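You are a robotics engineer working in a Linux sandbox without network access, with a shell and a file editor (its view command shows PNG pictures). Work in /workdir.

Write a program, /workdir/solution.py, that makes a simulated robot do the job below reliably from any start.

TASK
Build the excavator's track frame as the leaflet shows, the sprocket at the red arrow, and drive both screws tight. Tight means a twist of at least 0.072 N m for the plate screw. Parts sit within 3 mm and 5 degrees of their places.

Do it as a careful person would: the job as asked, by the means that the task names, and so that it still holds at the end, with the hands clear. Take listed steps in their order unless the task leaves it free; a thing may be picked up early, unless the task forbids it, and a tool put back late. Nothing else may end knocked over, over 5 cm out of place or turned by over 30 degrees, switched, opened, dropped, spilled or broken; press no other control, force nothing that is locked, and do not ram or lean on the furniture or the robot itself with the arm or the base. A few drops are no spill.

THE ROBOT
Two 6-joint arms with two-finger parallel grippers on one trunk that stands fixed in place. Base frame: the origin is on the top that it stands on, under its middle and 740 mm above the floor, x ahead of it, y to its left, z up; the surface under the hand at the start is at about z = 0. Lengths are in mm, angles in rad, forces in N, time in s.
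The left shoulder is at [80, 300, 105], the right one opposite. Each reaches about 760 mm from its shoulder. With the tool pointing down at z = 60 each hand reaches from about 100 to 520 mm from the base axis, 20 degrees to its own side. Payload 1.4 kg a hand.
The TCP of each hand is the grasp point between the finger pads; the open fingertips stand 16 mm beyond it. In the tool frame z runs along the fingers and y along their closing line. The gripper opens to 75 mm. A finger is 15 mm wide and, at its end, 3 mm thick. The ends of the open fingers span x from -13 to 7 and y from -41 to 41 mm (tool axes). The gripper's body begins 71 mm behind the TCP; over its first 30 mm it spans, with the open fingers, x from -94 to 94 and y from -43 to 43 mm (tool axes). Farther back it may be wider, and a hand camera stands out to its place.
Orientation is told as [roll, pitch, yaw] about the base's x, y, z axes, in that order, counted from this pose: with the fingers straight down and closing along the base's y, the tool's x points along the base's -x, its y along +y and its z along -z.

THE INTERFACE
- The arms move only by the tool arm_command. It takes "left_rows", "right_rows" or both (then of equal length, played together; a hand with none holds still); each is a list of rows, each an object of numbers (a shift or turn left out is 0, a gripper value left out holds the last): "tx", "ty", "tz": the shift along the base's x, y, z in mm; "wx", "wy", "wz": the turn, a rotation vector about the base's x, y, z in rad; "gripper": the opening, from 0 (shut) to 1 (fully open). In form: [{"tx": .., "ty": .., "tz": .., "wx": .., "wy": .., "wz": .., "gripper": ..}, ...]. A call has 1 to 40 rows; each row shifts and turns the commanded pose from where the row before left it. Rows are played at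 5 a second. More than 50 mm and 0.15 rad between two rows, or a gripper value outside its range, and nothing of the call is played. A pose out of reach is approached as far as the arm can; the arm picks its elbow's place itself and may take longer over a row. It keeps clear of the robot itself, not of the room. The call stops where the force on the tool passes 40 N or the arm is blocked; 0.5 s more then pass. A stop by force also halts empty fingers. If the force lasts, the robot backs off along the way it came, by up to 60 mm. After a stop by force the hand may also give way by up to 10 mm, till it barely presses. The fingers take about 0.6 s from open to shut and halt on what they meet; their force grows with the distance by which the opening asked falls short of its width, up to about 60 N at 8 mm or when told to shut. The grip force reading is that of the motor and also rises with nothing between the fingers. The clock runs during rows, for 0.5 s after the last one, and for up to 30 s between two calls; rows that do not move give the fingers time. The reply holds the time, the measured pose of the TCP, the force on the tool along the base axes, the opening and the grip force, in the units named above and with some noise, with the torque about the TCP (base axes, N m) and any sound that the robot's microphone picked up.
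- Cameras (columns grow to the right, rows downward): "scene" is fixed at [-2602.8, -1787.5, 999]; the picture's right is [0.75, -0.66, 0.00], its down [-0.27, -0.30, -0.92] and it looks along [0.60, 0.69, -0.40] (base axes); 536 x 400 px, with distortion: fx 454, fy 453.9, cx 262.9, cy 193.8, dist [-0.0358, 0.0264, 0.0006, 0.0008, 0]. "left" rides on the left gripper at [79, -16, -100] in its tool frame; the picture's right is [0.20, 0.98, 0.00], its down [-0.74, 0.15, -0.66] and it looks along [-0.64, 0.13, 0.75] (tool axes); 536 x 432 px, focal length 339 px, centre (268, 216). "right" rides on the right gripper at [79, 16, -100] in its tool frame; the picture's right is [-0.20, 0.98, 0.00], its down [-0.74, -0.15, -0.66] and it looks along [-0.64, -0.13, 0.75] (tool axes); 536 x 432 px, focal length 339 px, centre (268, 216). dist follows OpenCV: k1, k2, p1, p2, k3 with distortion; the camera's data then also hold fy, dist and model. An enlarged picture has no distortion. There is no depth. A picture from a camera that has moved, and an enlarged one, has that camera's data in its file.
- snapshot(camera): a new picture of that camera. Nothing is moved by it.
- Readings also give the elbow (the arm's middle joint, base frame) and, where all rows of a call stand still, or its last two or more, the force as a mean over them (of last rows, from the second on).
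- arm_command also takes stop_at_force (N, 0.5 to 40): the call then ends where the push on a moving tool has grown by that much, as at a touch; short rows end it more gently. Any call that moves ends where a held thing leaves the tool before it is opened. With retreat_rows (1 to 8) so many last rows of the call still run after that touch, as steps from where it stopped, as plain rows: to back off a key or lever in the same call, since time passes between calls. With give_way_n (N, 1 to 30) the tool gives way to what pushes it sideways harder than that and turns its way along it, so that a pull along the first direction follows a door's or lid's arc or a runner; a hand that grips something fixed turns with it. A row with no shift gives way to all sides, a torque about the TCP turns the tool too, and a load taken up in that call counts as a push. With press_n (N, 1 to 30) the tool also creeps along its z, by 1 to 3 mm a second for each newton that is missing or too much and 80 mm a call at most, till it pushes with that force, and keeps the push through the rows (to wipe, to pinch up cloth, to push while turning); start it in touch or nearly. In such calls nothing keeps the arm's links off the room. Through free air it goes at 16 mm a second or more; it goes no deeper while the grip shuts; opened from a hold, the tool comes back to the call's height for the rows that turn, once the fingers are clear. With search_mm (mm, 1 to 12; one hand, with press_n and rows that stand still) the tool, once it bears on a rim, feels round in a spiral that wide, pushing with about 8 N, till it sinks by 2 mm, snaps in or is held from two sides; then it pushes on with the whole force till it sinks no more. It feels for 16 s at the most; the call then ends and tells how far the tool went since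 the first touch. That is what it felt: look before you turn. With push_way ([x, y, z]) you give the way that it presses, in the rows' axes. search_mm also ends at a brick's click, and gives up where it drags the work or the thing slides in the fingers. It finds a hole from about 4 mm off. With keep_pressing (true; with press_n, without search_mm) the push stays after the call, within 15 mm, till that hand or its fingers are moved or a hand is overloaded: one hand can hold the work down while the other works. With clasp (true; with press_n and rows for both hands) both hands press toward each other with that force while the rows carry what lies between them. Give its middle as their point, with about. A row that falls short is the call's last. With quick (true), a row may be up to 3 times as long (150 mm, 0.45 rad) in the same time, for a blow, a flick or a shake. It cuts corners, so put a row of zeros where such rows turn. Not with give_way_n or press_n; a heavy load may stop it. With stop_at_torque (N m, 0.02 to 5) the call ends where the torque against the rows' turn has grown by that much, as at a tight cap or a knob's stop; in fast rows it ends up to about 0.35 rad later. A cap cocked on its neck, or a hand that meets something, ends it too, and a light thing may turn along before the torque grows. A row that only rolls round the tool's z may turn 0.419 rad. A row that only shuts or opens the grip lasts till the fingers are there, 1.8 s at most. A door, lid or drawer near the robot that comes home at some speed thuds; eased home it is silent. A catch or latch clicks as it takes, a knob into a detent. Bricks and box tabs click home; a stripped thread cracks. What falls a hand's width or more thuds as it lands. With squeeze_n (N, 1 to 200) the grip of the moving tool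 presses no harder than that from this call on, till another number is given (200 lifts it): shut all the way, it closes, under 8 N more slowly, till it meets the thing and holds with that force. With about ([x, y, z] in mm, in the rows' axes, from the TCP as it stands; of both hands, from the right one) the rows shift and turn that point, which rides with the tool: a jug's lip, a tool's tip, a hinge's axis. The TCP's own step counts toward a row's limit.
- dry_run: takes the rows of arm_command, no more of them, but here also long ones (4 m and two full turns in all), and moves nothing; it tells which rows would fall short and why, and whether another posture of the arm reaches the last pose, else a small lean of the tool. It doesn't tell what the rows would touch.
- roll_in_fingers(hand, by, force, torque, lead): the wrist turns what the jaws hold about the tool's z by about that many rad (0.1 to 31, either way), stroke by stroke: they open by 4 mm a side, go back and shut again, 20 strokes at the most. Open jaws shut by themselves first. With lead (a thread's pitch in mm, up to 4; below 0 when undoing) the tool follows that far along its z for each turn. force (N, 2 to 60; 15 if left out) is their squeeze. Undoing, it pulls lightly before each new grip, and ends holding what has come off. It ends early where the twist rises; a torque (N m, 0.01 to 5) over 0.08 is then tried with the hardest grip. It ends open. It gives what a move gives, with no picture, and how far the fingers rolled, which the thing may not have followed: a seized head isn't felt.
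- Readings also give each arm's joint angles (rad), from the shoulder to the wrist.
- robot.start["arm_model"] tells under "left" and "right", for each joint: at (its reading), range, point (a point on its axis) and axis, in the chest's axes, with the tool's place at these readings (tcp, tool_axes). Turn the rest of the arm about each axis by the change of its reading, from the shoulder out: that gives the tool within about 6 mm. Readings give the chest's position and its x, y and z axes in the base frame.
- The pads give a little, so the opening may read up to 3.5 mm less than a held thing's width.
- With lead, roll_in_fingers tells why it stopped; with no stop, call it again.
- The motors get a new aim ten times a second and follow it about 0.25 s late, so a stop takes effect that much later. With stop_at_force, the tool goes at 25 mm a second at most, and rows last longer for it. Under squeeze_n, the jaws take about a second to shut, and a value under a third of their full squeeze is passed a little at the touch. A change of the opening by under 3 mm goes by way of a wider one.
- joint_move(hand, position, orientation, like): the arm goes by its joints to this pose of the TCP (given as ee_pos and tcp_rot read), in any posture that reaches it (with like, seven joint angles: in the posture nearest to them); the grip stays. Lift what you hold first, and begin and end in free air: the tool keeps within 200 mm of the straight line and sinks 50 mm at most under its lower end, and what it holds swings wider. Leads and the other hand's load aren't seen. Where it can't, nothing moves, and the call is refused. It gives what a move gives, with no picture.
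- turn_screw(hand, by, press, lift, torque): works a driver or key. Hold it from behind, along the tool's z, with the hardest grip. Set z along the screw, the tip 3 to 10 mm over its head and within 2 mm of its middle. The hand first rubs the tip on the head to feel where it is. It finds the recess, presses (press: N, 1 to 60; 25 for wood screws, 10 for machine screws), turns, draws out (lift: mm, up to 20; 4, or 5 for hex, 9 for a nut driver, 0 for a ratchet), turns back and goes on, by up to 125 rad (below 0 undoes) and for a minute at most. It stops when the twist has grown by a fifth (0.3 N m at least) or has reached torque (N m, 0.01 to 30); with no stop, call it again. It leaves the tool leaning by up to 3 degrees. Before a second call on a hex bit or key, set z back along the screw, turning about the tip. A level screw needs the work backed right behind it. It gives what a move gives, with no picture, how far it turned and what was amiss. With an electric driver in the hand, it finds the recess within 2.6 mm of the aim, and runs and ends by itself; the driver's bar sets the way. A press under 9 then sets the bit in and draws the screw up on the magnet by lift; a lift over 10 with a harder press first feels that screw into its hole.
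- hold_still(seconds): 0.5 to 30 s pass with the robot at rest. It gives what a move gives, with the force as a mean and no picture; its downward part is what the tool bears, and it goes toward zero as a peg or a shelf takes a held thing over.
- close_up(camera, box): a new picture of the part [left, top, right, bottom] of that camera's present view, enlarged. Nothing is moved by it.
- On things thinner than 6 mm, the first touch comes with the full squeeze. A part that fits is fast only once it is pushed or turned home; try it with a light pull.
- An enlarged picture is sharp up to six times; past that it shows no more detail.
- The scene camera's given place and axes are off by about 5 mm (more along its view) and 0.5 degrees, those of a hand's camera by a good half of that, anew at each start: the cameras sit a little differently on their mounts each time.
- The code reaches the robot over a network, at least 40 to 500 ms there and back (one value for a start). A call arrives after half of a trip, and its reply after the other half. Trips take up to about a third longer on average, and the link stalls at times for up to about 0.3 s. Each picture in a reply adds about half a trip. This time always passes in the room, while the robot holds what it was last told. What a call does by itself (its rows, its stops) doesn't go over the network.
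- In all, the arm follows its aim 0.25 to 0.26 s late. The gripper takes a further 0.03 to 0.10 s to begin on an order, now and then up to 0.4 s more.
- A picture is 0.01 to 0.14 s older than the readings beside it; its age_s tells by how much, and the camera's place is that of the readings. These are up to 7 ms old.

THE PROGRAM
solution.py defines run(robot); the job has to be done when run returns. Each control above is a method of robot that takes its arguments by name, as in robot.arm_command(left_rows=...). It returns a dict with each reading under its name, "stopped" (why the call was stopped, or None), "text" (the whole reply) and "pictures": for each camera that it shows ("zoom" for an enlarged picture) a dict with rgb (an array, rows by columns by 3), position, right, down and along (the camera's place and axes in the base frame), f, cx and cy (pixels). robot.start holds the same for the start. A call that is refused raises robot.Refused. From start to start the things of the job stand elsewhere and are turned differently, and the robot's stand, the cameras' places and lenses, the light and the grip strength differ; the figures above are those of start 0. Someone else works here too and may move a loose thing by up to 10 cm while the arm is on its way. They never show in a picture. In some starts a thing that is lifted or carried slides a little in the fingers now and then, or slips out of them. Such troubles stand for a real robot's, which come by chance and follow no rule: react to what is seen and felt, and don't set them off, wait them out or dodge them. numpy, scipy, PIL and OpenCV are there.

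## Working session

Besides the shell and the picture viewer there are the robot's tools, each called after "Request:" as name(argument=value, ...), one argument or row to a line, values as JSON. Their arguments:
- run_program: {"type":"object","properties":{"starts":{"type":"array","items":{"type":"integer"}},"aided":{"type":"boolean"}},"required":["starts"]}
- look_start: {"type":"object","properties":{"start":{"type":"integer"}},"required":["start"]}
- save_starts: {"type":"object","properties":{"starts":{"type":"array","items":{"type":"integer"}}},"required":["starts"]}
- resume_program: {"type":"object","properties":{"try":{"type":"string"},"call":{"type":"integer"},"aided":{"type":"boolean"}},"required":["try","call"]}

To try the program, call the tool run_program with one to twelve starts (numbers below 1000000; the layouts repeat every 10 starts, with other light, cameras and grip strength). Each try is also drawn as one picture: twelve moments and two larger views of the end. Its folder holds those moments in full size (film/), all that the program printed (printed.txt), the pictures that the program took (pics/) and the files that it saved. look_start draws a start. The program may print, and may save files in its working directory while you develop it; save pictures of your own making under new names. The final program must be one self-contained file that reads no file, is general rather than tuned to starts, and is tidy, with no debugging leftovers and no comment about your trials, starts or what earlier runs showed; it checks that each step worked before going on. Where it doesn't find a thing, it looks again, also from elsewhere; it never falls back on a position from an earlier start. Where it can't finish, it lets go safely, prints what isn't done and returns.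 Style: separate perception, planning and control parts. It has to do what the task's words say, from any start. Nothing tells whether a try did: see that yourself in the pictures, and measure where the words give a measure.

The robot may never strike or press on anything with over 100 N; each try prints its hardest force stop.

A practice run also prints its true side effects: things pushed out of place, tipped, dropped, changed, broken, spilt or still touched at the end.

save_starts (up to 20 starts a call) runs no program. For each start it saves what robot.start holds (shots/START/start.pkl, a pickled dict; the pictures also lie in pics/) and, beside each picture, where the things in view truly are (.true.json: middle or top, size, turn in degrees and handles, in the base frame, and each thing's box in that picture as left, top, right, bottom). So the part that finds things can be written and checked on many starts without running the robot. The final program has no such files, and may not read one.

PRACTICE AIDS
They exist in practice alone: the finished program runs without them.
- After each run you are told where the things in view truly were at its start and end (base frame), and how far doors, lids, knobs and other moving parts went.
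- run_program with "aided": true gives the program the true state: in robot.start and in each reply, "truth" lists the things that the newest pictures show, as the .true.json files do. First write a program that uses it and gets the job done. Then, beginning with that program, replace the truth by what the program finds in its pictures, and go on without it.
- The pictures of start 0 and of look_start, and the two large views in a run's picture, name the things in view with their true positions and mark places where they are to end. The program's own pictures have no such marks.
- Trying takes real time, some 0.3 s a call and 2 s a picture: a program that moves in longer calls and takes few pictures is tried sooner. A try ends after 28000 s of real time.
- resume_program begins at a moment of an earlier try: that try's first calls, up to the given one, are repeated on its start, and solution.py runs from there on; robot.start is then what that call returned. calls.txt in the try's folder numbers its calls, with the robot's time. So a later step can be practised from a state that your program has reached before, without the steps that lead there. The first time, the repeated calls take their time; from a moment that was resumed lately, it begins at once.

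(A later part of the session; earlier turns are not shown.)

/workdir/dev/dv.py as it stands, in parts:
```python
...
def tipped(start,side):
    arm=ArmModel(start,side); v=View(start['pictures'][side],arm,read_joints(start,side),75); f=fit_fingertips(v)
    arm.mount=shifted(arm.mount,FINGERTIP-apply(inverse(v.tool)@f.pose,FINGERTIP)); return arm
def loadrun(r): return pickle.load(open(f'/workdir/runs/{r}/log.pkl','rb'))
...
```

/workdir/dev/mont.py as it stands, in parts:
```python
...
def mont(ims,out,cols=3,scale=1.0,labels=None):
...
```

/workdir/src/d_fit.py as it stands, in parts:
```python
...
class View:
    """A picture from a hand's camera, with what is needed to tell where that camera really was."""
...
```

```bash
cd /workdir; cat src/f_plan.py src/g_hand.py
```

```text
from d_fit import *
# ======================================================================================================
# Planning: room for the arm, its ways, its grasps and the places to look from
# ======================================================================================================

TRAVEL_LEVEL = 75.0
ROOMY = 25.0
FOLDED = np.array([0.0, -0.3, 1.5, 1.48, np.pi / 2, 0.0])
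FINGER_BALLS = np.array([(-3.5, 1.7, 14, 2), (3, 1.7, 14, 2), (-12, 2.3, 6, 2.5), (-4, 2.3, 6, 2.5), (3, 2.3, 6, 2.5),
                         (-17, 4, -8, 4), (-7, 4, -8, 4), (2, 4, -8, 4), (-20, 8, -24, 9), (-3, 8, -24, 9),
                         (-26, 13, -44, 14), (-7, 13, -44, 14)])
BODY_BALLS = np.array([(x, y, -79, 23) for x in (-52, -16) for y in (-62, -21, 21, 62)]
                      + [(-66, 0, -92, 28), (-43, 0, -118, 44), (-43, 0, -165, 40), (25, 0, -115, 24),
                         (76, -14, -108, 26), (76, 14, -108, 26)], float)
LINK_BALLS = [(1, 0.6, 32), (2, 0, 40), (2, 0.25, 32), (2, 0.5, 32), (2, 0.75, 32), (3, 0, 40), (4, 0, 38)]


def arm_balls(arm, q, opening, load=()):
    """Balls (x, y, z, radius) that fill the fingers, the load (given in the tool's frame), the hand and the arm."""
    reading, points, _ = arm.forward(q + arm.errors[arm.OFFSET])
    base = arm.base_error()
    fingers = [(FINGER_BALLS + (0, opening / 2, 0, 0)) * (1, side, 1, 1) for side in (-1, 1)]
    hand = np.vstack(fingers + [np.reshape(load, (-1, 4)), BODY_BALLS])
    links = [(*apply(base, points[i] + part * (points[i + 1] - points[i])), radius) for i, part, radius in LINK_BALLS]
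    return np.vstack([np.column_stack([apply(base @ reading, hand[:, :3]), hand[:, 3]]), links])


def clearance(balls, columns):
    """The least gap between the balls and upright columns (x, y, radius, top) or, behind the fingers, the table."""
    across = np.hypot(balls[:, :1] - columns[:, 0], balls[:, 1:2] - columns[:, 1]) - columns[:, 2]
    above = balls[:, 2:3] - columns[:, 3]
    gaps = np.where((across > 0) & (above > 0), np.hypot(across, above), np.maximum(across, above)) - balls[:, 3:]
    large = balls[balls[:, 3] > 20]
    return float(min(gaps.min(), (large[:, 2] - large[:, 3]).min()))


def plan_way(arm, start, goal, opening, columns, load=()):
    """Joint readings to pass through on the way to the goal, and the least gap on that way."""
    def gap(a, b):
        least = np.inf
        for part in np.linspace(0, 1, int(np.abs(b - a).max() / 0.06) + 3)[1:-1]:
            balls = arm_balls(arm, a + part * (b - a), opening, load)
            least = min(least, clearance(balls, columns), (balls[:, 2] - balls[:, 3]).min() - 15)
        return least

    def drawn_in(q, part):
        return q + part * (FOLDED - q) * (0, 1, 1, 1, 1, 0)

    ends = [min(clearance(arm_balls(arm, q, opening, load), columns), ROOMY) for q in (start, goal)]
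    ways = [[], [drawn_in((start + goal) / 2, 0.4)], [drawn_in(start, 0.5), drawn_in(goal, 0.5)],
            [drawn_in(start, 1), drawn_in(goal, 1)]]
    ways += [[drawn_in(start, 1), np.r_[azimuth, FOLDED[1:5], roll], drawn_in(goal, 1)]
             for azimuth, roll in ((start[0], goal[5]), (goal[0], start[5]), (start[0], 0), (goal[0], 0))]
    best = None
    for way in ways:
        way = way + [goal]
        least = min(gap(a, b) for a, b in zip([start] + way, way))
        if best is None or least > best[1] + 2:
            best = way, least
        if least > 0.7 * min(ends):
            break
    return best


@dataclass
class Grasp:
    """A way to hold a thing: the tool's pose on it, and how good that is."""
    tool: np.ndarray
    tilt: float
    gap: float
    merit: float


def tips_at(point, rotation):
    return pose(np.asarray(point) - rotation @ FINGERTIP, rotation)


def raised_to(tool, level):
    """The tool's pose straight above, with the fingertips at that level."""
    return shifted(tool, (level - apply(tool, FINGERTIP)[2]) * UP)


def judge_grasp(arm, tool, tilt, opening, columns, lift=TRAVEL_LEVEL):
    """The grasp with its merit, or None where the arm can't come straight down to it from the lift level."""
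    low = arm.solve(tool)
    high = None if low is None else arm.solve(raised_to(tool, lift), low)
    if high is None:
        return None
    gap = min(clearance(arm_balls(arm, low + part * (high - low), opening), columns) for part in (0, 0.3, 1))
    slack = min(np.minimum(q - arm.low, arm.high - q).min() for q in (low, high))
    return Grasp(tool, tilt, gap, min(gap, 6) * 2 + min(gap, 15) * 0.5 - 14 * abs(tilt) - 1.2 * abs(low[5])
                 + 10 * min(slack, 0.15))


def plan_grasps(arm, point, opening, columns, tilts=(0, 0.15, 0.3, 0.45, 0.6, -0.2, -0.4), yaws=None):
    """The grasps with the fingertips at that point, best first."""
    yaws = arm.azimuth(point) + np.radians(np.arange(-120, 121, 15)) if yaws is None else yaws
    grasps = [judge_grasp(arm, tips_at(point, hand_rotation(yaw, tilt)), tilt, opening, columns)
              for tilt in tilts for yaw in yaws]
    return sorted(filter(None, grasps), key=lambda grasp: -grasp.merit)


def aimed_at(arm, point, rotation, distance, rise=0.3):
    """The tool's pose that has the point at that distance, in the part of the picture that the fingers leave free."""
    camera = pose(rotation=rotation) @ arm.mount
    return pose(point - camera[:3, 3] - distance * unit(camera[:3, 2] - rise * camera[:3, 1]), rotation)


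def plan_views(arm, points, columns, margin, distances=(170, 230, 320), lowest=TRAVEL_LEVEL):
    """Joint readings from which the camera looks at one of the points with room to spare, from many sides."""
    views = []
    turns = itertools.product(np.radians([0, -35, 35, -70, 70, -105, 105]), (0, 0.25, 0.5, -0.3), (0, -0.45, 0.45))
    for index, ((yaw, tilt, roll), distance) in enumerate(itertools.product(turns, distances)):
        point = points[index % len(points)]
        rotation = hand_rotation(arm.azimuth(point) + yaw, tilt) @ turn((roll, 0, 0))
        tool = aimed_at(arm, point, rotation, distance)
        q = arm.solve(tool, margin=0.06) if apply(tool, FINGERTIP)[2] > lowest else None
        if q is not None and clearance(arm_balls(arm, q, 0), columns) > margin:
            eye = apply(tool, arm.mount[:3, 3])
            line = np.linspace(point, eye, 12)[3:]
            if clearance(np.column_stack([line, np.full(len(line), 21)]), columns) > -10:
                views.append((q, point))
    return views


def most_telling(arm, views, work, count):
    """The few of these (q, point) views of one thing that best pin the tool down in the working postures."""
    size = len(arm.errors)

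    def lesson(q, point):
        tool = arm.real_at(q)
        distance = norm(apply(tool, arm.mount[:3, 3]) - point)
        rows = np.hstack([arm.sensitivity(arm.posture(q), tool, point), -np.eye(6)[:, [0, 1, 5]]])
        rows /= np.r_[[0.003 * distance] * 3, [0.005] * 3][:, None]
        return rows.T @ rows

    def concern(q):
        tool = arm.real_at(q)
        rows = arm.sensitivity(arm.posture(q), tool, tool[:3, 3])[2:5] * np.array([[1], [150], [150]])
        return np.pad(rows.T @ rows, (0, 3))

    lessons, concerns = [lesson(*view) for view in views], sum(concern(q) for q in work)
    certainty, chosen = np.pad(arm.certainty, (0, 3)) + 1e-6 * np.eye(size + 3), []
    for _ in range(min(count, len(views))):
        best = min(set(range(len(views))) - set(chosen),
                   key=lambda i: np.trace(np.linalg.solve(certainty + lessons[i], concerns)))
        certainty = certainty + lessons[best]
        chosen.append(best)
    return sorted((views[i] for i in chosen), key=lambda view: view[0][5])


def working_postures(arm):
    """A spread of the postures in which the arm picks things up."""
    inward = -np.sign(arm.base[1])
    tools = [tips_at(arm.base + radius * heading(azimuth * inward) + 10 * UP, hand_rotation(azimuth * inward + yaw, tilt))
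             for azimuth in (-0.6, 0.3, 1.2) for radius, tilt in ((170, 0), (300, 0), (420, 0), (500, 0.35))
             for yaw in (-1, 0, 1)]
    return [q for q in map(arm.solve, tools) if q is not None]
from f_plan import *
# ======================================================================================================
# Control: one hand
# ======================================================================================================

ROW_KEYS = ("tx", "ty", "tz", "wx", "wy", "wz")
STILL = np.zeros(6)


class Hand:
    """Moves one arm in the room's true coordinates, and takes its pictures."""

    def __init__(self, robot, side):
        self.robot, self.side = robot, side
        self.arm = ArmModel(robot.start, side)
        self.focal = robot.start["pictures"][side]["f"]
        self.take(robot.start)

    def take(self, reply):
        self.reply = reply
        self.q = read_joints(reply, self.side)
        self.read = read_tool(reply, self.side)
        self.opening = reply[self.side + "_opening"]
        self.force = np.array(reply[self.side + "_contact_force"])
        return reply

    @property
    def tool(self):
        return self.arm.real(self.arm.posture(self.q), self.read)

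    def play(self, steps, opening=None, **options):
        """Plays rows of shifts and turns; returns why they were stopped, or None."""
        rows = [dict(zip(ROW_KEYS, map(float, step))) for step in steps]
        if opening is not None:
            rows[0]["gripper"] = float(np.clip(opening / FULL_OPENING, 0, 1))
        for first in range(0, len(rows), 40):
            reply = self.take(self.robot.arm_command(**{self.side + "_rows": rows[first:first + 40]}, **options))
            if reply["stopped"]:
                return reply["stopped"]
        return None

    def follow(self, readings, opening=None, **options):
        """Goes through poses that are given as the motors will read them."""
        return self.play([difference(b, a) for a, b in zip([self.read] + readings, readings)], opening, **options)

    def swing(self, way, opening=None, pace=1.0):
        """Goes through these joint readings with all joints moving evenly."""
        readings = []
        for start, goal in zip([self.q] + way, way):
            samples = [self.arm.forward(q)[0] for q in np.linspace(start, goal, 9)]
            steps = np.array([difference(b, a) for a, b in zip(samples, samples[1:])])
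            longest = np.maximum(np.linalg.norm(steps[:, :3], axis=1) / 40, np.linalg.norm(steps[:, 3:], axis=1) / 0.12)
            count = int(8 * longest.max() / pace) + 1
            readings += [self.arm.forward(q)[0] for q in np.linspace(start, goal, count + 1)[1:]]
        return self.follow(readings + readings[-1:] * 2, opening)

    def reading_for(self, tool):
        q = self.arm.solve(tool, self.q, margin=-0.1)
        return self.arm.reading(self.arm.posture(self.q if q is None else q), tool)

    def line(self, tool, stride=20.0, opening=None, **options):
        """Goes to a pose in a straight line, by stride mm a row."""
        whole = difference(self.reading_for(tool), self.read)
        count = int(max(norm(whole[:3]) / stride, norm(whole[3:]) / min(0.12, 0.01 * stride))) + 1
        return self.play([whole / count] * count, opening, **options)

    def miss(self, tool, point=FINGERTIP):
        """How far the given point of the tool is from where that pose has it."""
        return apply(tool, point) - apply(self.tool, point)

    def settle(self, tool, point=FINGERTIP, within=0.4, tries=8):
        """Works against friction and sag until the given point of the tool is where that pose has it."""
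        target = self.reading_for(tool)
        for _ in range(tries):
            step, off = difference(target, self.read), norm(self.miss(tool, point))
            if off < within and norm(step[3:]) < 0.008:
                break
            self.play([step * (0.8 if off > 2 else 0.6)])
        return norm(self.miss(tool, point))

    def lower(self, tool, point=FINGERTIP, stride=3.0, lean=6.0):
        """Sinks straight down to a pose in short steps, steering by the readings.

        It gives up once lean mm of commanded way have brought it no deeper, and takes that push back.
        Returns the height that is left.
        """
        target, pushed = self.reading_for(tool), 0.0
        while (left := -self.miss(tool, point)[2]) > 0.4:
            if pushed > lean:
                self.play([np.r_[0, 0, 0.7 * pushed, 0, 0, 0]])
                break
            step = 0.7 * difference(target, self.read)
            step[:2] = np.clip(step[:2], -1.5, 1.5)
            step[2] = -min(max(0.8 * left, 0.8), stride)
            self.play([step])
            pushed = max(0.0, pushed - step[2] - 1.3 * (left + self.miss(tool, point)[2]))
        return left

    def grip(self, opening, squeeze=None):
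        options = {} if squeeze is None else {"squeeze_n": squeeze}
        return self.play([STILL], opening, **options)

    def rest(self, seconds=0.5):
        self.take(self.robot.hold_still(seconds=seconds))

    def look(self, point=None, width=None):
        """A picture; given a point of the room, one that shows about width mm around it."""
        local = None if point is None else apply(inverse(self.tool @ self.arm.camera_on_tool), point)
        zoom = 1 if point is None else min(6.0, PICTURE_SIZE[1] * local[2] / self.focal / width)
        if zoom < 1.05:
            reply, camera = self.robot.snapshot(camera=self.side), self.side
        else:
            half = PICTURE_SIZE / zoom / 2
            middle = np.clip(local[:2] / local[2] * self.focal + PICTURE_SIZE / 2, half, PICTURE_SIZE - half)
            box = [float(n) for n in np.r_[middle - half, middle + half]]
            reply, camera = self.robot.close_up(camera=self.side, box=box), "zoom"
        view = View(reply["pictures"][camera], self.arm, self.q, self.opening)
        self.read = view.reading
        return view
```

```bash
cd /workdir; cat src/h_job.py dev/dv.py dev/sh.py
```

```text
from g_hand import *
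# ======================================================================================================
# The job
# ======================================================================================================


class Setback(Exception):
    """A step did not work out."""


@dataclass(eq=False)
class Thing:
    shape: object
    pose: np.ndarray


@dataclass
class Seat:
    """Where on the frame a part belongs, and how high the pin is that it goes over."""
    shape: Turned
    at: tuple
    level: float
    entry: float

    @property
    def pose(self):
        return flat_pose(*self.at, z=self.level)


SEATS = ([Seat(BUSH, at, SHEET, AXLE_TOP) for at in AXLES]
         + [Seat(shape, at, SHEET + FLANGE, AXLE_TOP) for shape, at in zip((SPROCKET, IDLER), AXLES)]
         + [Seat(TRACK_ROLLER, at, SHEET, PIN_TOP) for at in TRACK_PINS]
         + [Seat(CARRIER_ROLLER, at, SHEET, PIN_TOP) for at in CARRIER_PINS])


def upright(part, point, axis=UP):
    """The part's pose with its foot at the point, turned as little as possible to stand along the axis."""
    return pose(point, turn_between(part[:3, 2], axis) @ part[:3, :3])


class Job:
    def __init__(self, robot):
        self.right, self.left = Hand(robot, "right"), Hand(robot, "left")
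        self.frame = self.plate = None
        self.loose, self.filled = [], []
        self.fixed = np.zeros((0, 4))

    def mounted(self):
        return [(seat.shape, self.frame @ seat.pose) for seat in self.filled]

    def columns(self, without=None):
        """All that stands on the table as upright columns, except for the one at the given point."""
        things = [(thing.shape, thing.pose) for thing in self.loose] + self.mounted()
        columns = [(*place[:2, 3], shape.radius, place[2, 3] + shape.height) for shape, place in things]
        columns += [(*apply(self.frame, (pin.x, pin.y, 0))[:2], pin.radius, pin.top + 2) for pin in FRAME.solids]
        columns = np.array(columns)
        if without is not None:
            columns = columns[np.linalg.norm(columns[:, :2] - without[:2], axis=1) > 3]
        return np.vstack([columns, self.fixed])

    def travel(self, hand, q, opening=None, load=()):
        way, gap = plan_way(hand.arm, hand.q, q, hand.opening if opening is None else opening, self.columns(), load)
        print('   way', len(way), round(gap))
        if stopped := hand.swing(way, opening):
            raise Setback(stopped)

    def calibrate(self, hand, shape, place, count, margin, known=None):
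        points = [apply(place, (x, 0, 5)) for x in (0, -50, 50, 20, -20)]
        views = plan_views(hand.arm, points, self.columns(), margin)
        sightings = []
        for q, point in most_telling(hand.arm, views, working_postures(hand.arm), count):
            self.travel(hand, q, 0)
            hand.rest()
            view = hand.look(point, 240)
            fit = fit_sheet_freely(view, shape, place)
            if fit.share > 0.7:
                sightings.append((view, fit))
        place, unexplained = learn(hand.arm, shape, sightings, place[2, 3], known)
        print('calib', len(views), unexplained, place[:3, 3], np.degrees(hand.arm.errors[:21]), hand.arm.errors[21:27])
        return place

    def pick(self, hand, thing):
        shape = thing.shape
        opening = shape.grip_width + 14
        point = apply(thing.pose, UP * shape.grip_level)
        grasp = plan_grasps(hand.arm, point, opening, self.columns(point))[0]
        rotation = grasp.tool[:3, :3]
        self.travel(hand, hand.arm.solve(raised_to(grasp.tool, TRAVEL_LEVEL)), opening)
        for height, reach in ((45, 20), (6, 4)):
            above = raised_to(tips_at(point, rotation), thing.pose[2, 3] + shape.height + height)
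            hand.line(above, 12)
            hand.settle(above, within=0.4 if height < 10 else 3)
            view = hand.look(point, 2 * (shape.radius + reach) + 25)
            fit = fit_lying([view], shape, thing.pose, reach, shape.turns)
            print('   seen', shape.name, fit.pose[:3, 3], round(fit.share, 2), 'tilt', grasp.tilt, 'gap', round(grasp.gap))
            if fit.share < 0.5:
                raise Setback('not seen')
            thing.pose = upright(fit.pose, fit.pose[:3, 3])
            point = apply(thing.pose, UP * shape.grip_level)
        hand.lower(tips_at(point, rotation))
        print('   miss', hand.miss(tips_at(point, rotation)))
        held = inverse(hand.tool) @ thing.pose
        held[1, 3] = 0
        hand.grip(0, 30)
        print('   opening', hand.opening, hand.reply[hand.side + '_grasp_force'])
        self.loose.remove(thing)
        hand.line(raised_to(hand.tool, TRAVEL_LEVEL), 10)
        return held, grasp.tilt

    def mount(self, hand, seat, held, tilt):
        shape = seat.shape
        opening = shape.grip_width + 8
        point = apply(self.frame, (*seat.at, seat.level + shape.grip_level))
        grasp = plan_grasps(hand.arm, point, opening, self.columns(point), (tilt,))[0]
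        self.travel(hand, hand.arm.solve(raised_to(grasp.tool, TRAVEL_LEVEL)))
        tool = grasp.tool

        def aim(level):
            return upright(tool @ held, apply(self.frame, (*seat.at, level)), self.frame[:3, 2]) @ inverse(held)

        for height in (14, 3):
            target = aim(seat.entry + height)
            hand.line(target, 8)
            hand.settle(target, held[:3, 3], within=0.4 if height < 10 else 1.5)
            close = hand.look(apply(hand.tool @ held, UP * shape.height / 3), 2 * shape.radius + 36)
            fit = fit_held(close, shape, close.tool @ held)
            print('   held', apply(inverse(held) @ inverse(close.tool), fit.pose[:3, 3]), np.degrees(turn_of(inverse(close.tool) @ fit.pose @ inverse(held))), round(fit.share, 2))
            held = inverse(close.tool) @ fit.pose
            others = self.mounted() + [(shape, fit.pose)]
            fit = fit_lying([hand.look(), close], FRAME, self.frame, 8, np.radians([-1.5, 0, 1.5]), others)
            print('   frame', fit.pose[:3, 3], np.degrees(turn_of(fit.pose)), round(fit.share, 2), fit.count, 'off', apply(inverse(fit.pose), apply(hand.tool, held[:3, 3])) - (*seat.at, seat.entry))
            self.frame = fit.pose
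        hand.settle(aim(seat.entry + 2), held[:3, 3])
        left = hand.lower(aim(seat.entry - 5), held[:3, 3], 2.0)
        if left < 1:
            left = hand.lower(aim(seat.level + 0.5), held[:3, 3], 5.0)
        print('   left', left, hand.miss(aim(seat.level), held[:3, 3]))
        hand.grip(opening)
        hand.line(raised_to(hand.tool, 55), 8)
        self.filled.append(seat)
        hand.look(point, 90)
        hand.line(raised_to(hand.tool, TRAVEL_LEVEL))

    def place_plate(self):
        hand, opening = self.right, 72
        seat = pose(POST_TOP * UP)
        options = []
        for end in (0, np.pi):
            for tilt in (0, 0.15, -0.15):
                hold = tips_at((0, 0, -2), hand_rotation(end, tilt))
                pair = [judge_grasp(hand.arm, place @ hold, tilt, opening, self.columns(), lift)
                        for place, lift in ((self.plate, 40), (self.frame @ seat, 50))]
                print(end, tilt, [p and (round(p.gap), round(p.merit)) for p in pair])
                if all(pair):
                    options.append((sum(grasp.merit for grasp in pair), hold))
        hold = max(options, key=lambda option: option[0])[1]
        self.travel(hand, hand.arm.solve(raised_to(self.plate @ hold, 60)), opening)
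        for level in (40, 24):
            above = raised_to(self.plate @ hold, level)
            hand.line(above, 10)
            hand.settle(above, within=0.6)
            fit = fit_lying([hand.look()], PLATE, self.plate, 10, np.radians(np.arange(-3, 4)))
            print('   plate', fit.pose[:3, 3], np.degrees(turn_of(fit.pose)), round(fit.share, 2), fit.count)
            self.plate = fit.pose
        hand.lower(self.plate @ hold)
        held = inverse(hand.tool) @ self.plate
        hand.grip(0, 60)
        print('   opening', hand.opening)
        hand.line(raised_to(hand.tool, 55), 6)

        def aim(level, aside=0.0):
            return self.frame @ pose((0, aside, level)) @ inverse(held)

        self.travel(hand, hand.arm.solve(aim(55, 75)))
        frames = []
        for aside in (75, -75):
            hand.line(aim(48, aside), 15)
            hand.rest()
            view = hand.look()
            fit = refine([view], PLATE, search(view, PLATE, view.tool @ held, 4, np.radians([-2, -1, 0, 1, 2]))[0], [3] * 3 + [0.04] * 3)
            print('   held', difference(inverse(view.tool) @ fit.pose, held) * [1, 1, 1, 57, 57, 57], round(fit.share, 2), fit.count)
            held = inverse(view.tool) @ fit.pose
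            fit = fit_lying([view], FRAME, self.frame, 8, np.radians([-1.5, 0, 1.5]), self.mounted() + [(PLATE, fit.pose)])
            print('   frame', fit.pose[:3, 3], np.degrees(turn_of(fit.pose)), round(fit.share, 2), fit.count)
            frames.append(fit.pose)
        self.frame = nudged(frames[0], difference(frames[1], frames[0]) / 2)
        hand.line(aim(44), 10)
        hand.settle(aim(AXLE_TOP + 3), held[:3, 3])
        hand.look()
        left = hand.lower(aim(POST_TOP), held[:3, 3], 2.0)
        print('   left', left, difference(aim(POST_TOP), hand.tool) * [1, 1, 1, 57, 57, 57])
        hand.look()
        hand.grip(opening)
        hand.line(raised_to(hand.tool, TRAVEL_LEVEL), 8)
        fit = fit_lying([hand.look()], PLATE, self.frame @ seat, 8, np.radians([-1.5, 0, 1.5]))
        print('   plate', fit.pose[:3, 3], np.degrees(turn_of(fit.pose)), round(fit.share, 2), fit.count)
        self.plate = fit.pose

    def set_screw(self, hand, post, held, tilt):
        point = apply(self.plate, (*post, SCREW.grip_level))
        grasp = plan_grasps(hand.arm, point, 18, self.columns(point), (tilt,))[0]
        self.travel(hand, hand.arm.solve(raised_to(grasp.tool, TRAVEL_LEVEL)))
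        tool = grasp.tool

        def aim(level):
            return upright(tool @ held, apply(self.plate, (*post, level)), self.plate[:3, 2]) @ inverse(held)

        for height in (12, 2.5):
            target = aim(PLATE_THICKNESS + height)
            hand.line(target, 8)
            hand.settle(target, held[:3, 3], within=0.4 if height < 10 else 1.5)
            close = hand.look(apply(hand.tool @ held, UP * 3), 40)
            fit = fit_held(close, SCREW, close.tool @ held)
            print('   held', apply(inverse(held) @ inverse(close.tool), fit.pose[:3, 3]), np.degrees(turn_of(inverse(close.tool) @ fit.pose @ inverse(held))), round(fit.share, 2))
            held = inverse(close.tool) @ fit.pose
            fit = fit_lying([hand.look(), close], PLATE, self.plate, 8, np.radians([-1.5, 0, 1.5]), [(SCREW, fit.pose)])
            print('   plate', fit.pose[:3, 3], np.degrees(turn_of(fit.pose)), round(fit.share, 2), fit.count, 'off', apply(inverse(fit.pose), apply(hand.tool, held[:3, 3])) - (*post, 4))
            self.plate = fit.pose
        hand.settle(aim(PLATE_THICKNESS + 1.5), held[:3, 3], within=0.3)
        left = hand.lower(aim(-2), held[:3, 3], 1.5, 3)
        print('   left', left, hand.miss(aim(0), held[:3, 3]))
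        hand.look(apply(hand.tool @ held, UP * 3), 40)
        self.held = held
import sys; sys.path[:0]=['/workdir/src','/workdir/dev']
from h_job import *
import pickle,time
np.set_printoptions(suppress=True,precision=2,linewidth=200)
LOG=[]
_look=Hand.look
def look(self,point=None,width=None,tag=''):
    v=_look(self,point,width); tag=tag or sys._getframe(1).f_code.co_name; LOG.append(dict(tag=tag,side=self.side,rgb=v.rgb,f=v.f,centre=v.centre,read_tool=v.reading,q=self.q.copy(),opening=v.opening,errors=self.arm.errors.copy(),mount=self.arm.mount,truth=getattr(self.robot,'truth',None),t=self.reply['time'])); return v
Hand.look=look
_take=Hand.take
def take(self,reply):
    extra=[l for l in reply['text'].split('\n') if not l.startswith(('left_','right_','chest','time')) and 'joints allow' not in l and 'of its own' not in l and l!='taken']
    if extra or reply['stopped']: print('  !',self.side,reply['time'],reply['stopped'],extra)
    return _take(self,reply)
Hand.take=take
class Spy:
    def __init__(s,robot): s._r=robot; s.start=robot.start; s.Refused=robot.Refused; s.truth=robot.start.get('truth'); s.n=0
    def __getattr__(s,k):
        f=getattr(s._r,k)
        def g(**kw):
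            o=f(**kw); s.n+=1
            if o.get('truth'): s.truth=o['truth']
            return o
        return g
def save(robot,**k): pickle.dump(dict(start=robot.start,pics=LOG,**k),open('log.pkl','wb'))
def true(robot,name,near=None):
    ts=[t for t in robot.truth if t['name']==name]
    if near is not None: ts.sort(key=lambda t:norm(np.array(t['centre'][:2])-near[:2]))
    return ts[0] if ts else None
def tpose(t): return flat_pose(t['centre'][0],t['centre'][1],np.radians(t['yaw']),t['foot_top_z'][0])
def view_of(d,k,arm=None):
    p=d['pics'][k]
    if arm is None:
        arm=ArmModel(d['start'],p['side']); arm.mount=p['mount']; arm.errors=p['errors']
    cam=p['read_tool']@arm.given_mount
    return View(dict(rgb=p['rgb'],f=p['f'],cx=p['centre'][0]+.5,cy=p['centre'][1]+.5,position=cam[:3,3],right=cam[:3,0],down=cam[:3,1],along=cam[:3,2]),arm,p['q'],p['opening'])
def tipped(start,side):
    arm=ArmModel(start,side); v=View(start['pictures'][side],arm,read_joints(start,side),75); f=fit_fingertips(v)
    arm.mount=shifted(arm.mount,FINGERTIP-apply(inverse(v.tool)@f.pose,FINGERTIP)); return arm
def loadrun(r): return pickle.load(open(f'/workdir/runs/{r}/log.pkl','rb'))
def overlay(v,things,k=1,others=()):
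    im=cv2.resize(v.rgb,None,fx=k,fy=k,interpolation=cv2.INTER_CUBIC)
    for (s,p),c in zip(things,itertools.cycle([(0,255,0),(255,0,255),(0,255,255),(255,60,0)])):
        for u in v.outline(s,p,others)[1]: cv2.circle(im,tuple(np.round((u+0.5)*k-0.5).astype(int)),0 if k<2 else 1,c,-1)
    return im
def show(H,tag=''):
    T=H.tool; print(tag,'t',H.reply['time'],'pos',T[:3,3],'z',T[:3,2],'F',H.force,'open',H.opening,'grip',H.reply[H.side+'_grasp_force'])

TRACE=[]
_play=Hand.play
def play(self,steps,opening=None,**o):
    a=self.tool; r=_play(self,steps,opening,**o); TRACE.append(dict(by=sys._getframe(1).f_code.co_name,side=self.side,t=self.reply['time'],n=getattr(self.robot,'n',0),cmd=np.sum(steps,0),did=difference(self.tool,a),tip=apply(self.tool,FINGERTIP),F=self.force,op=self.opening,q=self.q,tool=self.tool)); return r
Hand.play=play
def save(robot,**k): pickle.dump(dict(start=robot.start,pics=LOG,trace=TRACE,**k),open('log.pkl','wb'))
def true_columns(layout,skip=()):
    C=[(0,0,52,70),(0,0,25,900),(60,300,45,130),(60,-300,45,130)]
    for t in layout:
        if 'size' not in t or t['name'] in ('plate rest','track frame') or any(t is s for s in skip): continue
        T=tpose(t); a,b,h=t['size']; top=t['foot_top_z'][1]
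        if a<60: C.append((*t['centre'][:2],a/2*(1.3 if 'electric' in t['name'] else 1),top)); continue
        for x in np.arange(-a/2+8,a/2,16):
            for y in np.arange(-b/2+8,b/2,16):
                p=apply(T,(x,y,0)); C.append((p[0],p[1],10,min(top,(y+b/2+8)*1.4) if 'leaflet' in t['name'] else top))
    return np.array(C,float)
LAY=pickle.load(open('/workdir/dev/layouts.pkl','rb'))
SH={s.name:s for s in (BUSH,TRACK_ROLLER,CARRIER_ROLLER,IDLER,SPROCKET,SCREW)}
def aided_job(robot,k):
    J=Job(robot); L=LAY[k]
    for h in (J.left,J.right): h.arm=tipped(robot.start,h.side)
    J.frame=tpose([t for t in L if t['name']=='track frame'][0]); J.plate=tpose([t for t in L if t['name']=='side plate'][0])
    parts=[t for t in L if t['name'] in SH]; J.loose=[Thing(SH[t['name']],tpose(t)) for t in parts]; J.fixed=true_columns(L,parts)
    return J
def checkpoint(J,name):
    robot=J.right.robot; J.right.robot=J.left.robot=None; r=(J.right.reply,J.left.reply); J.right.reply=J.left.reply=None
    pickle.dump((J,robot.start),open(f'ck_{name}.pkl','wb')); J.right.robot=J.left.robot=robot; J.right.reply,J.left.reply=r; print('checkpoint',name,robot.n)
def restore(robot,path):
    J,start=pickle.load(open('/workdir/runs/'+path,'rb')); now=robot.start; robot.start=start
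    for h in (J.left,J.right): h.robot=robot; h.take(now)
    for t in J.loose+J.filled: t.shape=SH[t.shape.name]
    return J
import sys
from dv import *; from mont import mont
d=loadrun(sys.argv[1]); a=sys.argv[2] if len(sys.argv)>2 else ':'
n=len(d['pics']); ks=[]
for part in a.split(','):
    if ':' in part: ks+=list(range(n))[slice(*[int(x) if x else None for x in part.split(':')])]
    elif part.lstrip('-').isdigit(): ks.append(int(part)%n)
    else: ks+=[k for k in range(n) if d['pics'][k]['tag'].startswith(part)]
cols=int(sys.argv[3]) if len(sys.argv)>3 else 4; sc=float(sys.argv[4]) if len(sys.argv)>4 else 0.7
mont([d['pics'][k]['rgb'] for k in ks],'/tmp/a.png',cols,sc,[f"{k} {d['pics'][k]['tag']}" for k in ks])
```

```bash
cd /workdir; cat solution.py; ls runs/023_start20 runs/024_start20 runs/013_start20 runs/021_start20 | head -80; ls shots shots/0 start0
```

```text
import sys; sys.path.insert(0,'/workdir/dev')
from dv import *
def run(robot):
    robot=Spy(robot); J=restore(robot,'014_start20/ck_plate.pkl'); hand=H=J.right; self=J
    try:
        J.fixed=true_columns([t for t in LAY[0] if t['name'] not in SH and t['name']!='side plate'])
        thing=min((t for t in J.loose if t.shape is SCREW),key=lambda t:t.pose[1,3]); thing.pose[0,3]+=6
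        held,tilt=J.pick(H,thing); post=np.array(POSTS[0],float)
        point = apply(self.plate, (*post, SCREW.grip_level))
        grasp = plan_grasps(hand.arm, point, 18, self.columns(point), (tilt,))[0]
        self.travel(hand, hand.arm.solve(raised_to(grasp.tool, TRAVEL_LEVEL)))
        tool = grasp.tool
        def aim(level,aside=(0,0)):
            return upright(tool @ held, apply(self.plate, (*(post+aside), level)), UP) @ inverse(held)
        def foot(): return apply(inverse(self.plate),apply(H.tool,held[:3,3]))-(*post,4)
        def measure(touching,keep=False):
            nonlocal held
            close = hand.look(apply(hand.tool @ held, UP * 3), 40)
            fit = fit_held(close, SCREW, close.tool @ held)
            pl = fit_lying([hand.look(), close], PLATE, self.plate, 5, np.radians([-1.5, 0, 1.5]), [(SCREW, fit.pose)]); self.plate=pl.pose
            eye,f=apply(inverse(self.plate),[close.eye,fit.pose[:3,3]])
            if touching: k=(4-eye[2])/(f[2]-eye[2])
            else: k=norm(apply(close.tool,held[:3,3])-close.eye)/norm(f-eye) if keep else 1
            fit.pose[:3,3]=apply(self.plate,eye+k*(f-eye))
            held = inverse(close.tool) @ fit.pose
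        aside=np.array([0,-6.])
        H.line(aim(4+8,aside),8); H.settle(aim(4+8,aside),held[:3,3],1.0); measure(False)
        H.line(aim(4+3,aside),8)
        for k in range(12):
            H.play([np.r_[0,0,-1,0,0,0]])
            if H.force[2]>6: break
        measure(True)
        for trial in range(24):
            A=(0,1.2,2.2)[trial%3]
            H.play([np.r_[0,0,2.5,0,0,0]]*(1 if foot()[2]>-1 else 3))
            H.line(aim(4+2.5),3); measure(False,True); H.settle(aim(4+1.5),held[:3,3],0.5); a=foot()
            n=24 if A else 4; k=np.arange(n+1); t=k*1.35
            P=np.column_stack([A*np.sin(t)*np.cos(t*0.23),A*np.sin(t)*np.sin(t*0.23),-(a[2]+2.5)*k/n]); P[-1,:2]=0
            H.play([np.r_[s,0,0,0] for s in np.diff(P,axis=0)]); b=foot(); F=H.force
            H.play([np.r_[0,0,-1.0,0,0,0]]); 
            print(A,a,b,F[2],foot(),H.force[2],'IN' if foot()[2]<-1.5 else '',self.plate[:2,3])
    finally: save(robot)
runs/013_start20:
calls.txt
ck_cal.pkl
ck_parts.pkl
film
film.png
log.pkl
pics
printed.txt
solution.py

runs/021_start20:
calls.txt
ck_screw.pkl
film
film.png
log.pkl
pics
printed.txt
solution.py

runs/023_start20:
calls.txt
ck_rolled.pkl
film
film.png
log.pkl
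pics
printed.txt
solution.py

runs/024_start20:
calls.txt
ck_rolled.pkl
film
film.png
log.pkl
pics
printed.txt
solution.py
shots:
0
1
2
3
4
5
6
7
8
9
900
901
902
903
904
905
906
907
908
909
910
911
912
913
914
915
916
917
918
919

shots/0:
pics
start.pkl

start0:
pics
```

```bash
cd /workdir; cat runs/023_start20/solution.py; echo ------; cat runs/024_start20/solution.py; echo -----; cat runs/013_start20/solution.py; echo ----; cat runs/013_start20/printed.txt | head -70; cat dev/mont.py; cat runs/005_start1/solution.py
```

```text
import sys; sys.path.insert(0,'/workdir/dev')
from dv import *
def run(robot):
    robot=Spy(robot); J=restore(robot,'021_start20/ck_screw.pkl'); hand=H=J.right; self=J; post=POSTS[0]; arm=H.arm
    def tip(): return apply(inverse(self.plate),apply(H.tool,FINGERTIP))-(*post,4)
    def measure(level):
        close = hand.look(apply(self.plate,(*post,level+4)), 40)
        pl = fit_lying([hand.look(), close], PLATE, self.plate, 10, np.radians(np.arange(-6,7,1.5))); self.plate=pl.pose
        s=true(robot,'plate screw',J.plate[:3,3])
        print('  measured',round(pl.share,2),self.plate[:3,3],np.degrees(turn_of(self.plate)),'tip',tip(),s['centre'],s['yaw'],s['foot_top_z'])
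    def at(level,roll):
        p=apply(self.plate,(*post,4+level)); return tips_at(p,hand_rotation(arm.azimuth(p)-roll,0))
    def arc(l0,r0,l1,r1,opening=None,**o):
        n=int(abs(r1-r0)/0.14)+1; q=H.q; R=[]
        for s in np.linspace(0,1,n+1):
            T=at(l0+s*(l1-l0),r0+s*(r1-r0)); q=arm.solve(T,q,-0.1); R.append(arm.reading(arm.posture(q),T))
        return H.play([difference(b,a) for a,b in zip(R,R[1:])],opening,**o)
    try:
        H.grip(17); measure(5); gap=5.0; A=1.65
        H.line(at(gap+4,0),3); roll=0
        for k in range(16):
            level=max(gap-0.3,1.0)
            arc(level+1.5,roll,level+1.5,-A,17); H.settle(at(level+1,-A),within=1.5); measure(gap+2)
            H.settle(at(level,-A),within=0.7); a=tip(); H.grip(0,20); t0=H.reply['right_torque']
            stop=arc(level,-A,level-0.4,A,stop_at_torque=0.1)
            roll=wrap(arm.azimuth(H.tool[:3,3])-np.arctan2(-H.tool[0,1],H.tool[1,1]))
            print(k,'stroke',a,tip(),round(roll,2),stop,t0,H.reply['right_torque'],H.force,H.opening); gap-=0.8*(roll+A)/2/np.pi
            H.grip(17); H.line(shifted(H.tool,(0,0,1.5)))
            if stop: break
        measure(2)
        checkpoint(J,'rolled')
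    finally: save(robot)
------
import sys; sys.path.insert(0,'/workdir/dev')
from dv import *
def run(robot):
    robot=Spy(robot); J=restore(robot,'021_start20/ck_screw.pkl'); hand=H=J.right; self=J; post=POSTS[0]; arm=H.arm
    def tip(): return apply(inverse(self.plate),apply(H.tool,FINGERTIP))-(*post,4)
    def measure(level):
        close = hand.look(apply(self.plate,(*post,level+4)), 40)
        pl = fit_lying([hand.look(), close], PLATE, self.plate, 10, np.radians(np.arange(-6,7,1.5))); self.plate=pl.pose
        s=true(robot,'plate screw',J.plate[:3,3])
        0 and print('  measured',round(pl.share,2),self.plate[:3,3],np.degrees(turn_of(self.plate)),'tip',tip(),s['centre'],s['yaw'],s['foot_top_z'])
    def at(level,roll):
        p=apply(self.plate,(*post,4+level)); return tips_at(p,hand_rotation(arm.azimuth(p)-roll,0))
    def arc(l0,r0,l1,r1,opening=None,**o):
        n=int(abs(r1-r0)/0.14)+1; q=H.q; R=[]
        for s in np.linspace(0,1,n+1):
            T=at(l0+s*(l1-l0),r0+s*(r1-r0)); q=arm.solve(T,q,-0.1); R.append(arm.reading(arm.posture(q),T))
        return H.play([difference(b,a) for a,b in zip(R,R[1:])],opening,**o)
    try:
        H.grip(17); measure(5); gap=5.0; A=1.65
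        H.line(at(gap+4,0),3); roll=0
        for k in range(16):
            level=max(gap-0.3,1.0)
            arc(level+1.5,roll,level+1.5,-A,17); H.settle(at(level+1,-A),within=1.5); measure(gap+2)
            H.settle(at(level,-A),within=0.7); a=tip(); H.grip(0,20); t0=H.reply['right_torque']
            stop=arc(level,-A,level-0.4,A,stop_at_torque=0.1)
            roll=wrap(arm.azimuth(H.tool[:3,3])-np.arctan2(-H.tool[0,1],H.tool[1,1]))
            0 and print(k,'stroke',a,tip(),round(roll,2),stop,t0,H.reply['right_torque'],H.force,H.opening); gap-=0.8*(roll+A)/2/np.pi
            H.grip(17); H.line(shifted(H.tool,(0,0,1.5)))
            if stop: break
        measure(2)
        checkpoint(J,'rolled')
        def report(tag):
            H.look(); s=true(robot,'plate screw',J.plate[:3,3]); f=true(robot,'side plate'); print(tag,H.reply['right_torque'],H.force,'screw',s['yaw'],'plate',f['yaw'],f['centre'])
        for squeeze in (20,45):
            H.line(at(2.5,0),3); H.settle(at(2,0),within=1); measure(2); H.settle(at(1.0,0),within=0.6); H.grip(0,squeeze); report('grip')
            for k in range(14):
                arc(1,k*0.05,1,k*0.05+0.05); report(k)
            H.grip(17); H.line(shifted(H.tool,(0,0,1.5))); report('open')
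    finally: save(robot)
-----
import sys; sys.path.insert(0,'/workdir/dev')
from dv import *
def run(robot):
    robot=Spy(robot); J=aided_job(robot,0); H=J.right
    try:
        J.frame=J.calibrate(H,FRAME,J.frame,8,40); J.plate=J.calibrate(H,PLATE,J.plate,5,25); checkpoint(J,'cal')
        for seat in SEATS[:6]+SEATS[8:9]:
            thing=min((t for t in J.loose if t.shape is seat.shape),key=lambda t:t.pose[1,3])
            J.mount(H,seat,*J.pick(H,thing))
        checkpoint(J,'parts')
    finally: save(robot)
----
   way 1 51
   way 1 45
   way 1 41
   way 1 53
   way 1 74
   way 1 70
   way 1 50
   way 1 58
calib 44 [0.32 0.22 0.2  0.9  0.9  0.63 0.64 0.76] [ 255.01 -177.91    0.  ] [ 0.02  0.77  0.32 -2.59  1.21  3.17  0.    0.05  0.06  0.27  0.77 -0.14  0.    0.    0.    0.05  0.05 -0.04 -0.   -1.6   0.  ] [ 0.   -0.    0.12  0.31  0.03 -1.01]
   way 1 58
   way 1 94
   way 1 83
   way 1 73
   way 1 89
calib 61 [0.27 0.66 0.92 0.56 0.47] [ 441.17 -186.56   14.  ] [ 0.07  0.72  0.62 -2.73  1.17  3.14  0.    0.04  0.04  0.26  0.88 -0.19  0.    0.    0.    0.08  0.03 -0.05 -0.02 -1.67  0.  ] [ 0.   -0.    0.3   0.18 -0.18 -1.16]
checkpoint cal 39
   way 1 54
   seen axle bush [ 345.78 -205.84   -0.76] 0.88 tilt 0 gap 33
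   seen axle bush [ 346.23 -206.52   -0.88] 0.9 tilt 0 gap 33
   miss [ 0.84 -0.73  2.31]
   opening 11.1 26.2
   way 1 41
   held [0.22 0.17 0.27] [-0.09 -0.44 -1.69] 0.92
   frame [ 254.48 -177.03    0.04] [  0.15  -0.09 -95.46] 0.95 163 off [ 2.69  0.64 15.09]
   held [0.12 0.01 0.29] [ 0.12 -0.36  1.72] 0.9
   frame [ 254.81 -177.39    0.03] [  0.18   0.1  -95.67] 0.89 143 off [ 1.69 -1.65  2.13]
   left -0.13337332738147012 [ 0.39 -0.68 -0.37]
   way 1 40
   seen axle bush [ 360.41 -136.7    -1.08] 0.86 tilt 0 gap 30
   seen axle bush [ 360.24 -136.67   -0.62] 0.92 tilt 0 gap 30
   miss [-0.04 -0.5   0.6 ]
   opening 11.1 26.2
   way 1 43
   held [0.95 1.38 2.  ] [ 0.18 -0.71  4.68] 0.93
   frame [ 255.24 -177.88    0.  ] [  0.28  -0.08 -95.59] 0.99 186 off [ 0.07  0.42 15.65]
   held [-0.03 -0.02  0.07] [ 0.09 -0.   -0.11] 0.98
   frame [ 255.07 -177.39    0.07] [  0.16  -0.04 -95.5 ] 0.98 159 off [0.29 0.32 3.26]
   left -0.07941615165676907 [ 0.22 -0.29 -0.42]
   way 1 46
   seen drive sprocket [354.76 -49.97  -0.7 ] 0.94 tilt 0 gap 38
   seen drive sprocket [354.19 -49.03  -0.24] 0.94 tilt 0 gap 38
   miss [ 0.14 -0.63  1.62]
   opening 23.2 27.9
   way 1 42
   held [ 0.85  0.96 -0.35] [-0.21 -0.01 -0.12] 0.94
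   frame [ 254.41 -177.74    0.18] [  0.06  -0.33 -95.81] 0.9 163 off [-0.77  0.51 13.79]
   held [ 0.03  0.02 -0.04] [-0.04 -0.01 -0.05] 0.92
   frame [ 254.43 -177.86    0.43] [ -0.03  -0.51 -95.78] 0.9 171 off [ 0.22 -0.09  3.97]
   left 16.686603734592286 [  1.92   0.7  -18.38]
   way 2 18
   seen idler wheel [ 318.17 -535.71   -0.81] 0.83 tilt 0 gap 25
   seen idler wheel [ 316.87 -537.04   -0.37] 0.91 tilt 0 gap 25
   miss [ 0.58 -0.13  0.81]
   opening 51.6 25.6
   way 1 23
   held [ 0.81 -0.63 -1.3 ] [ 0.09  0.24 -0.83] 0.9
   frame [ 254.56 -177.86    0.09] [  0.1   -0.26 -95.31] 0.95 170 off [-0.38 -2.69 13.24]
   held [-0.01  0.02 -0.03] [-0.01 -0.04 -0.02] 0.9
   frame [ 255.48 -178.36    0.15] [  0.16  -0.01 -95.6 ] 0.98 154 off [ 0.04 -0.64  3.4 ]
   left 0.1587707348185674 [-0.55 -0.49 -0.66]
   way 1 41
   seen track roller [ 315.38 -373.71   -0.69] 0.87 tilt 0 gap 33
   seen track roller [ 315.42 -373.17   -0.75] 0.87 tilt 0 gap 33
   miss [-0.22  0.58 -0.38]
   opening 23.2 26.7
   way 1 43
   held [0.63 0.75 0.57] [ 0.06 -0.55  1.02] 0.89
   frame [ 255.18 -177.17    0.13] [  0.16   0.08 -95.35] 0.93 154 off [ 0.36  1.09 14.68]
   held [-0.05 -0.05  0.17] [-0.02 -0.07 -0.02] 0.94
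   frame [ 254.53 -177.16   -0.18] [  0.15   0.1  -95.48] 0.93 136 off [0.65 0.16 3.55]
import sys, pickle, numpy as np, cv2
def mont(ims,out,cols=3,scale=1.0,labels=None):
    ims=[cv2.resize(i,None,fx=scale,fy=scale,interpolation=cv2.INTER_AREA) if scale!=1 else i.copy() for i in ims]
    h=max(i.shape[0] for i in ims); w=max(i.shape[1] for i in ims); rows=-(-len(ims)//cols)
    W=np.zeros((h*rows,w*min(cols,len(ims)),3),np.uint8)
    for k,i in enumerate(ims):
        if i.ndim==2: i=np.dstack([i]*3)
        i=np.ascontiguousarray(i)
        cv2.putText(i,str(labels[k] if labels else k),(3,14),0,0.45,(255,0,255),1)
        W[k//cols*h:k//cols*h+i.shape[0],k%cols*w:k%cols*w+i.shape[1]]=i
    cv2.imwrite(out,W[...,::-1])
import sys; sys.path.insert(0,'/workdir/dev')
from lib0 import *
def run(robot):
    t0=time.time()
    L,R=Arm(robot,'left'),Arm(robot,'right')
    for A in (L,R):
        A.goq([A.q[0],-0.3,0,1.5,1.48,1.565,0],0.0)
    for A,azs in ((L,(1.1,0.6,0.05,-0.5)),(R,(-1.6,-1.05,-0.5,0.05,0.6,1.1))):
        for az in azs:
            A.goq([az,-0.3,0,1.5,1.48,0.965,1.9])
            A.snap()
    pickle.dump(dict(start=robot.start,pics=L.log+R.log),open('log.pkl','wb'))
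    print('real',time.time()-t0)
```

View /workdir/start0/pics/000_scene.png

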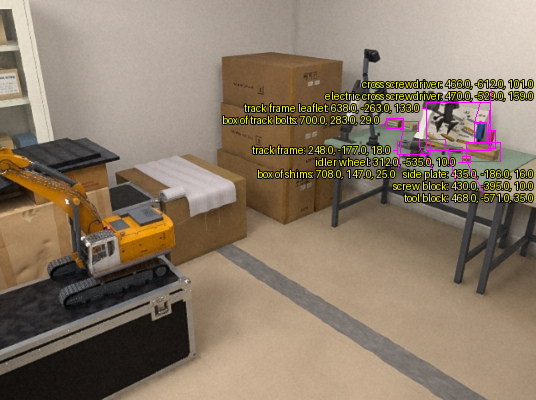

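```bash
cd /workdir/dev; cat > sv.py <<'E'
from dv import *; from mont import mont
def survey(k):
    d=loadrun('004_start0' if k==0 else f'005_start{k}')
    arms={s:tipped(d['start'],s) for s in ('left','right')}
    V=[]
    for p in d['pics']:
        v=View(p,arms[p['hand']],np.array(p['q'])[JOINTS],p['opening']); v.side=p['hand']; v.truth=p['truth']; V.append(v)
    return d['start'],arms,V
if __name__=='__main__':
    s,a,V=survey(int(sys.argv[1])); print(len(V),[(v.side,v.f,v.rgb.shape) for v in V][:3])
    mont([v.rgb for v in V],'/tmp/a.png',4,0.8)
E
python sv.py 3
```

```text
10 [('left', 339.4, (432, 536, 3)), ('left', 339.4, (432, 536, 3)), ('left', 339.4, (432, 536, 3))]
```

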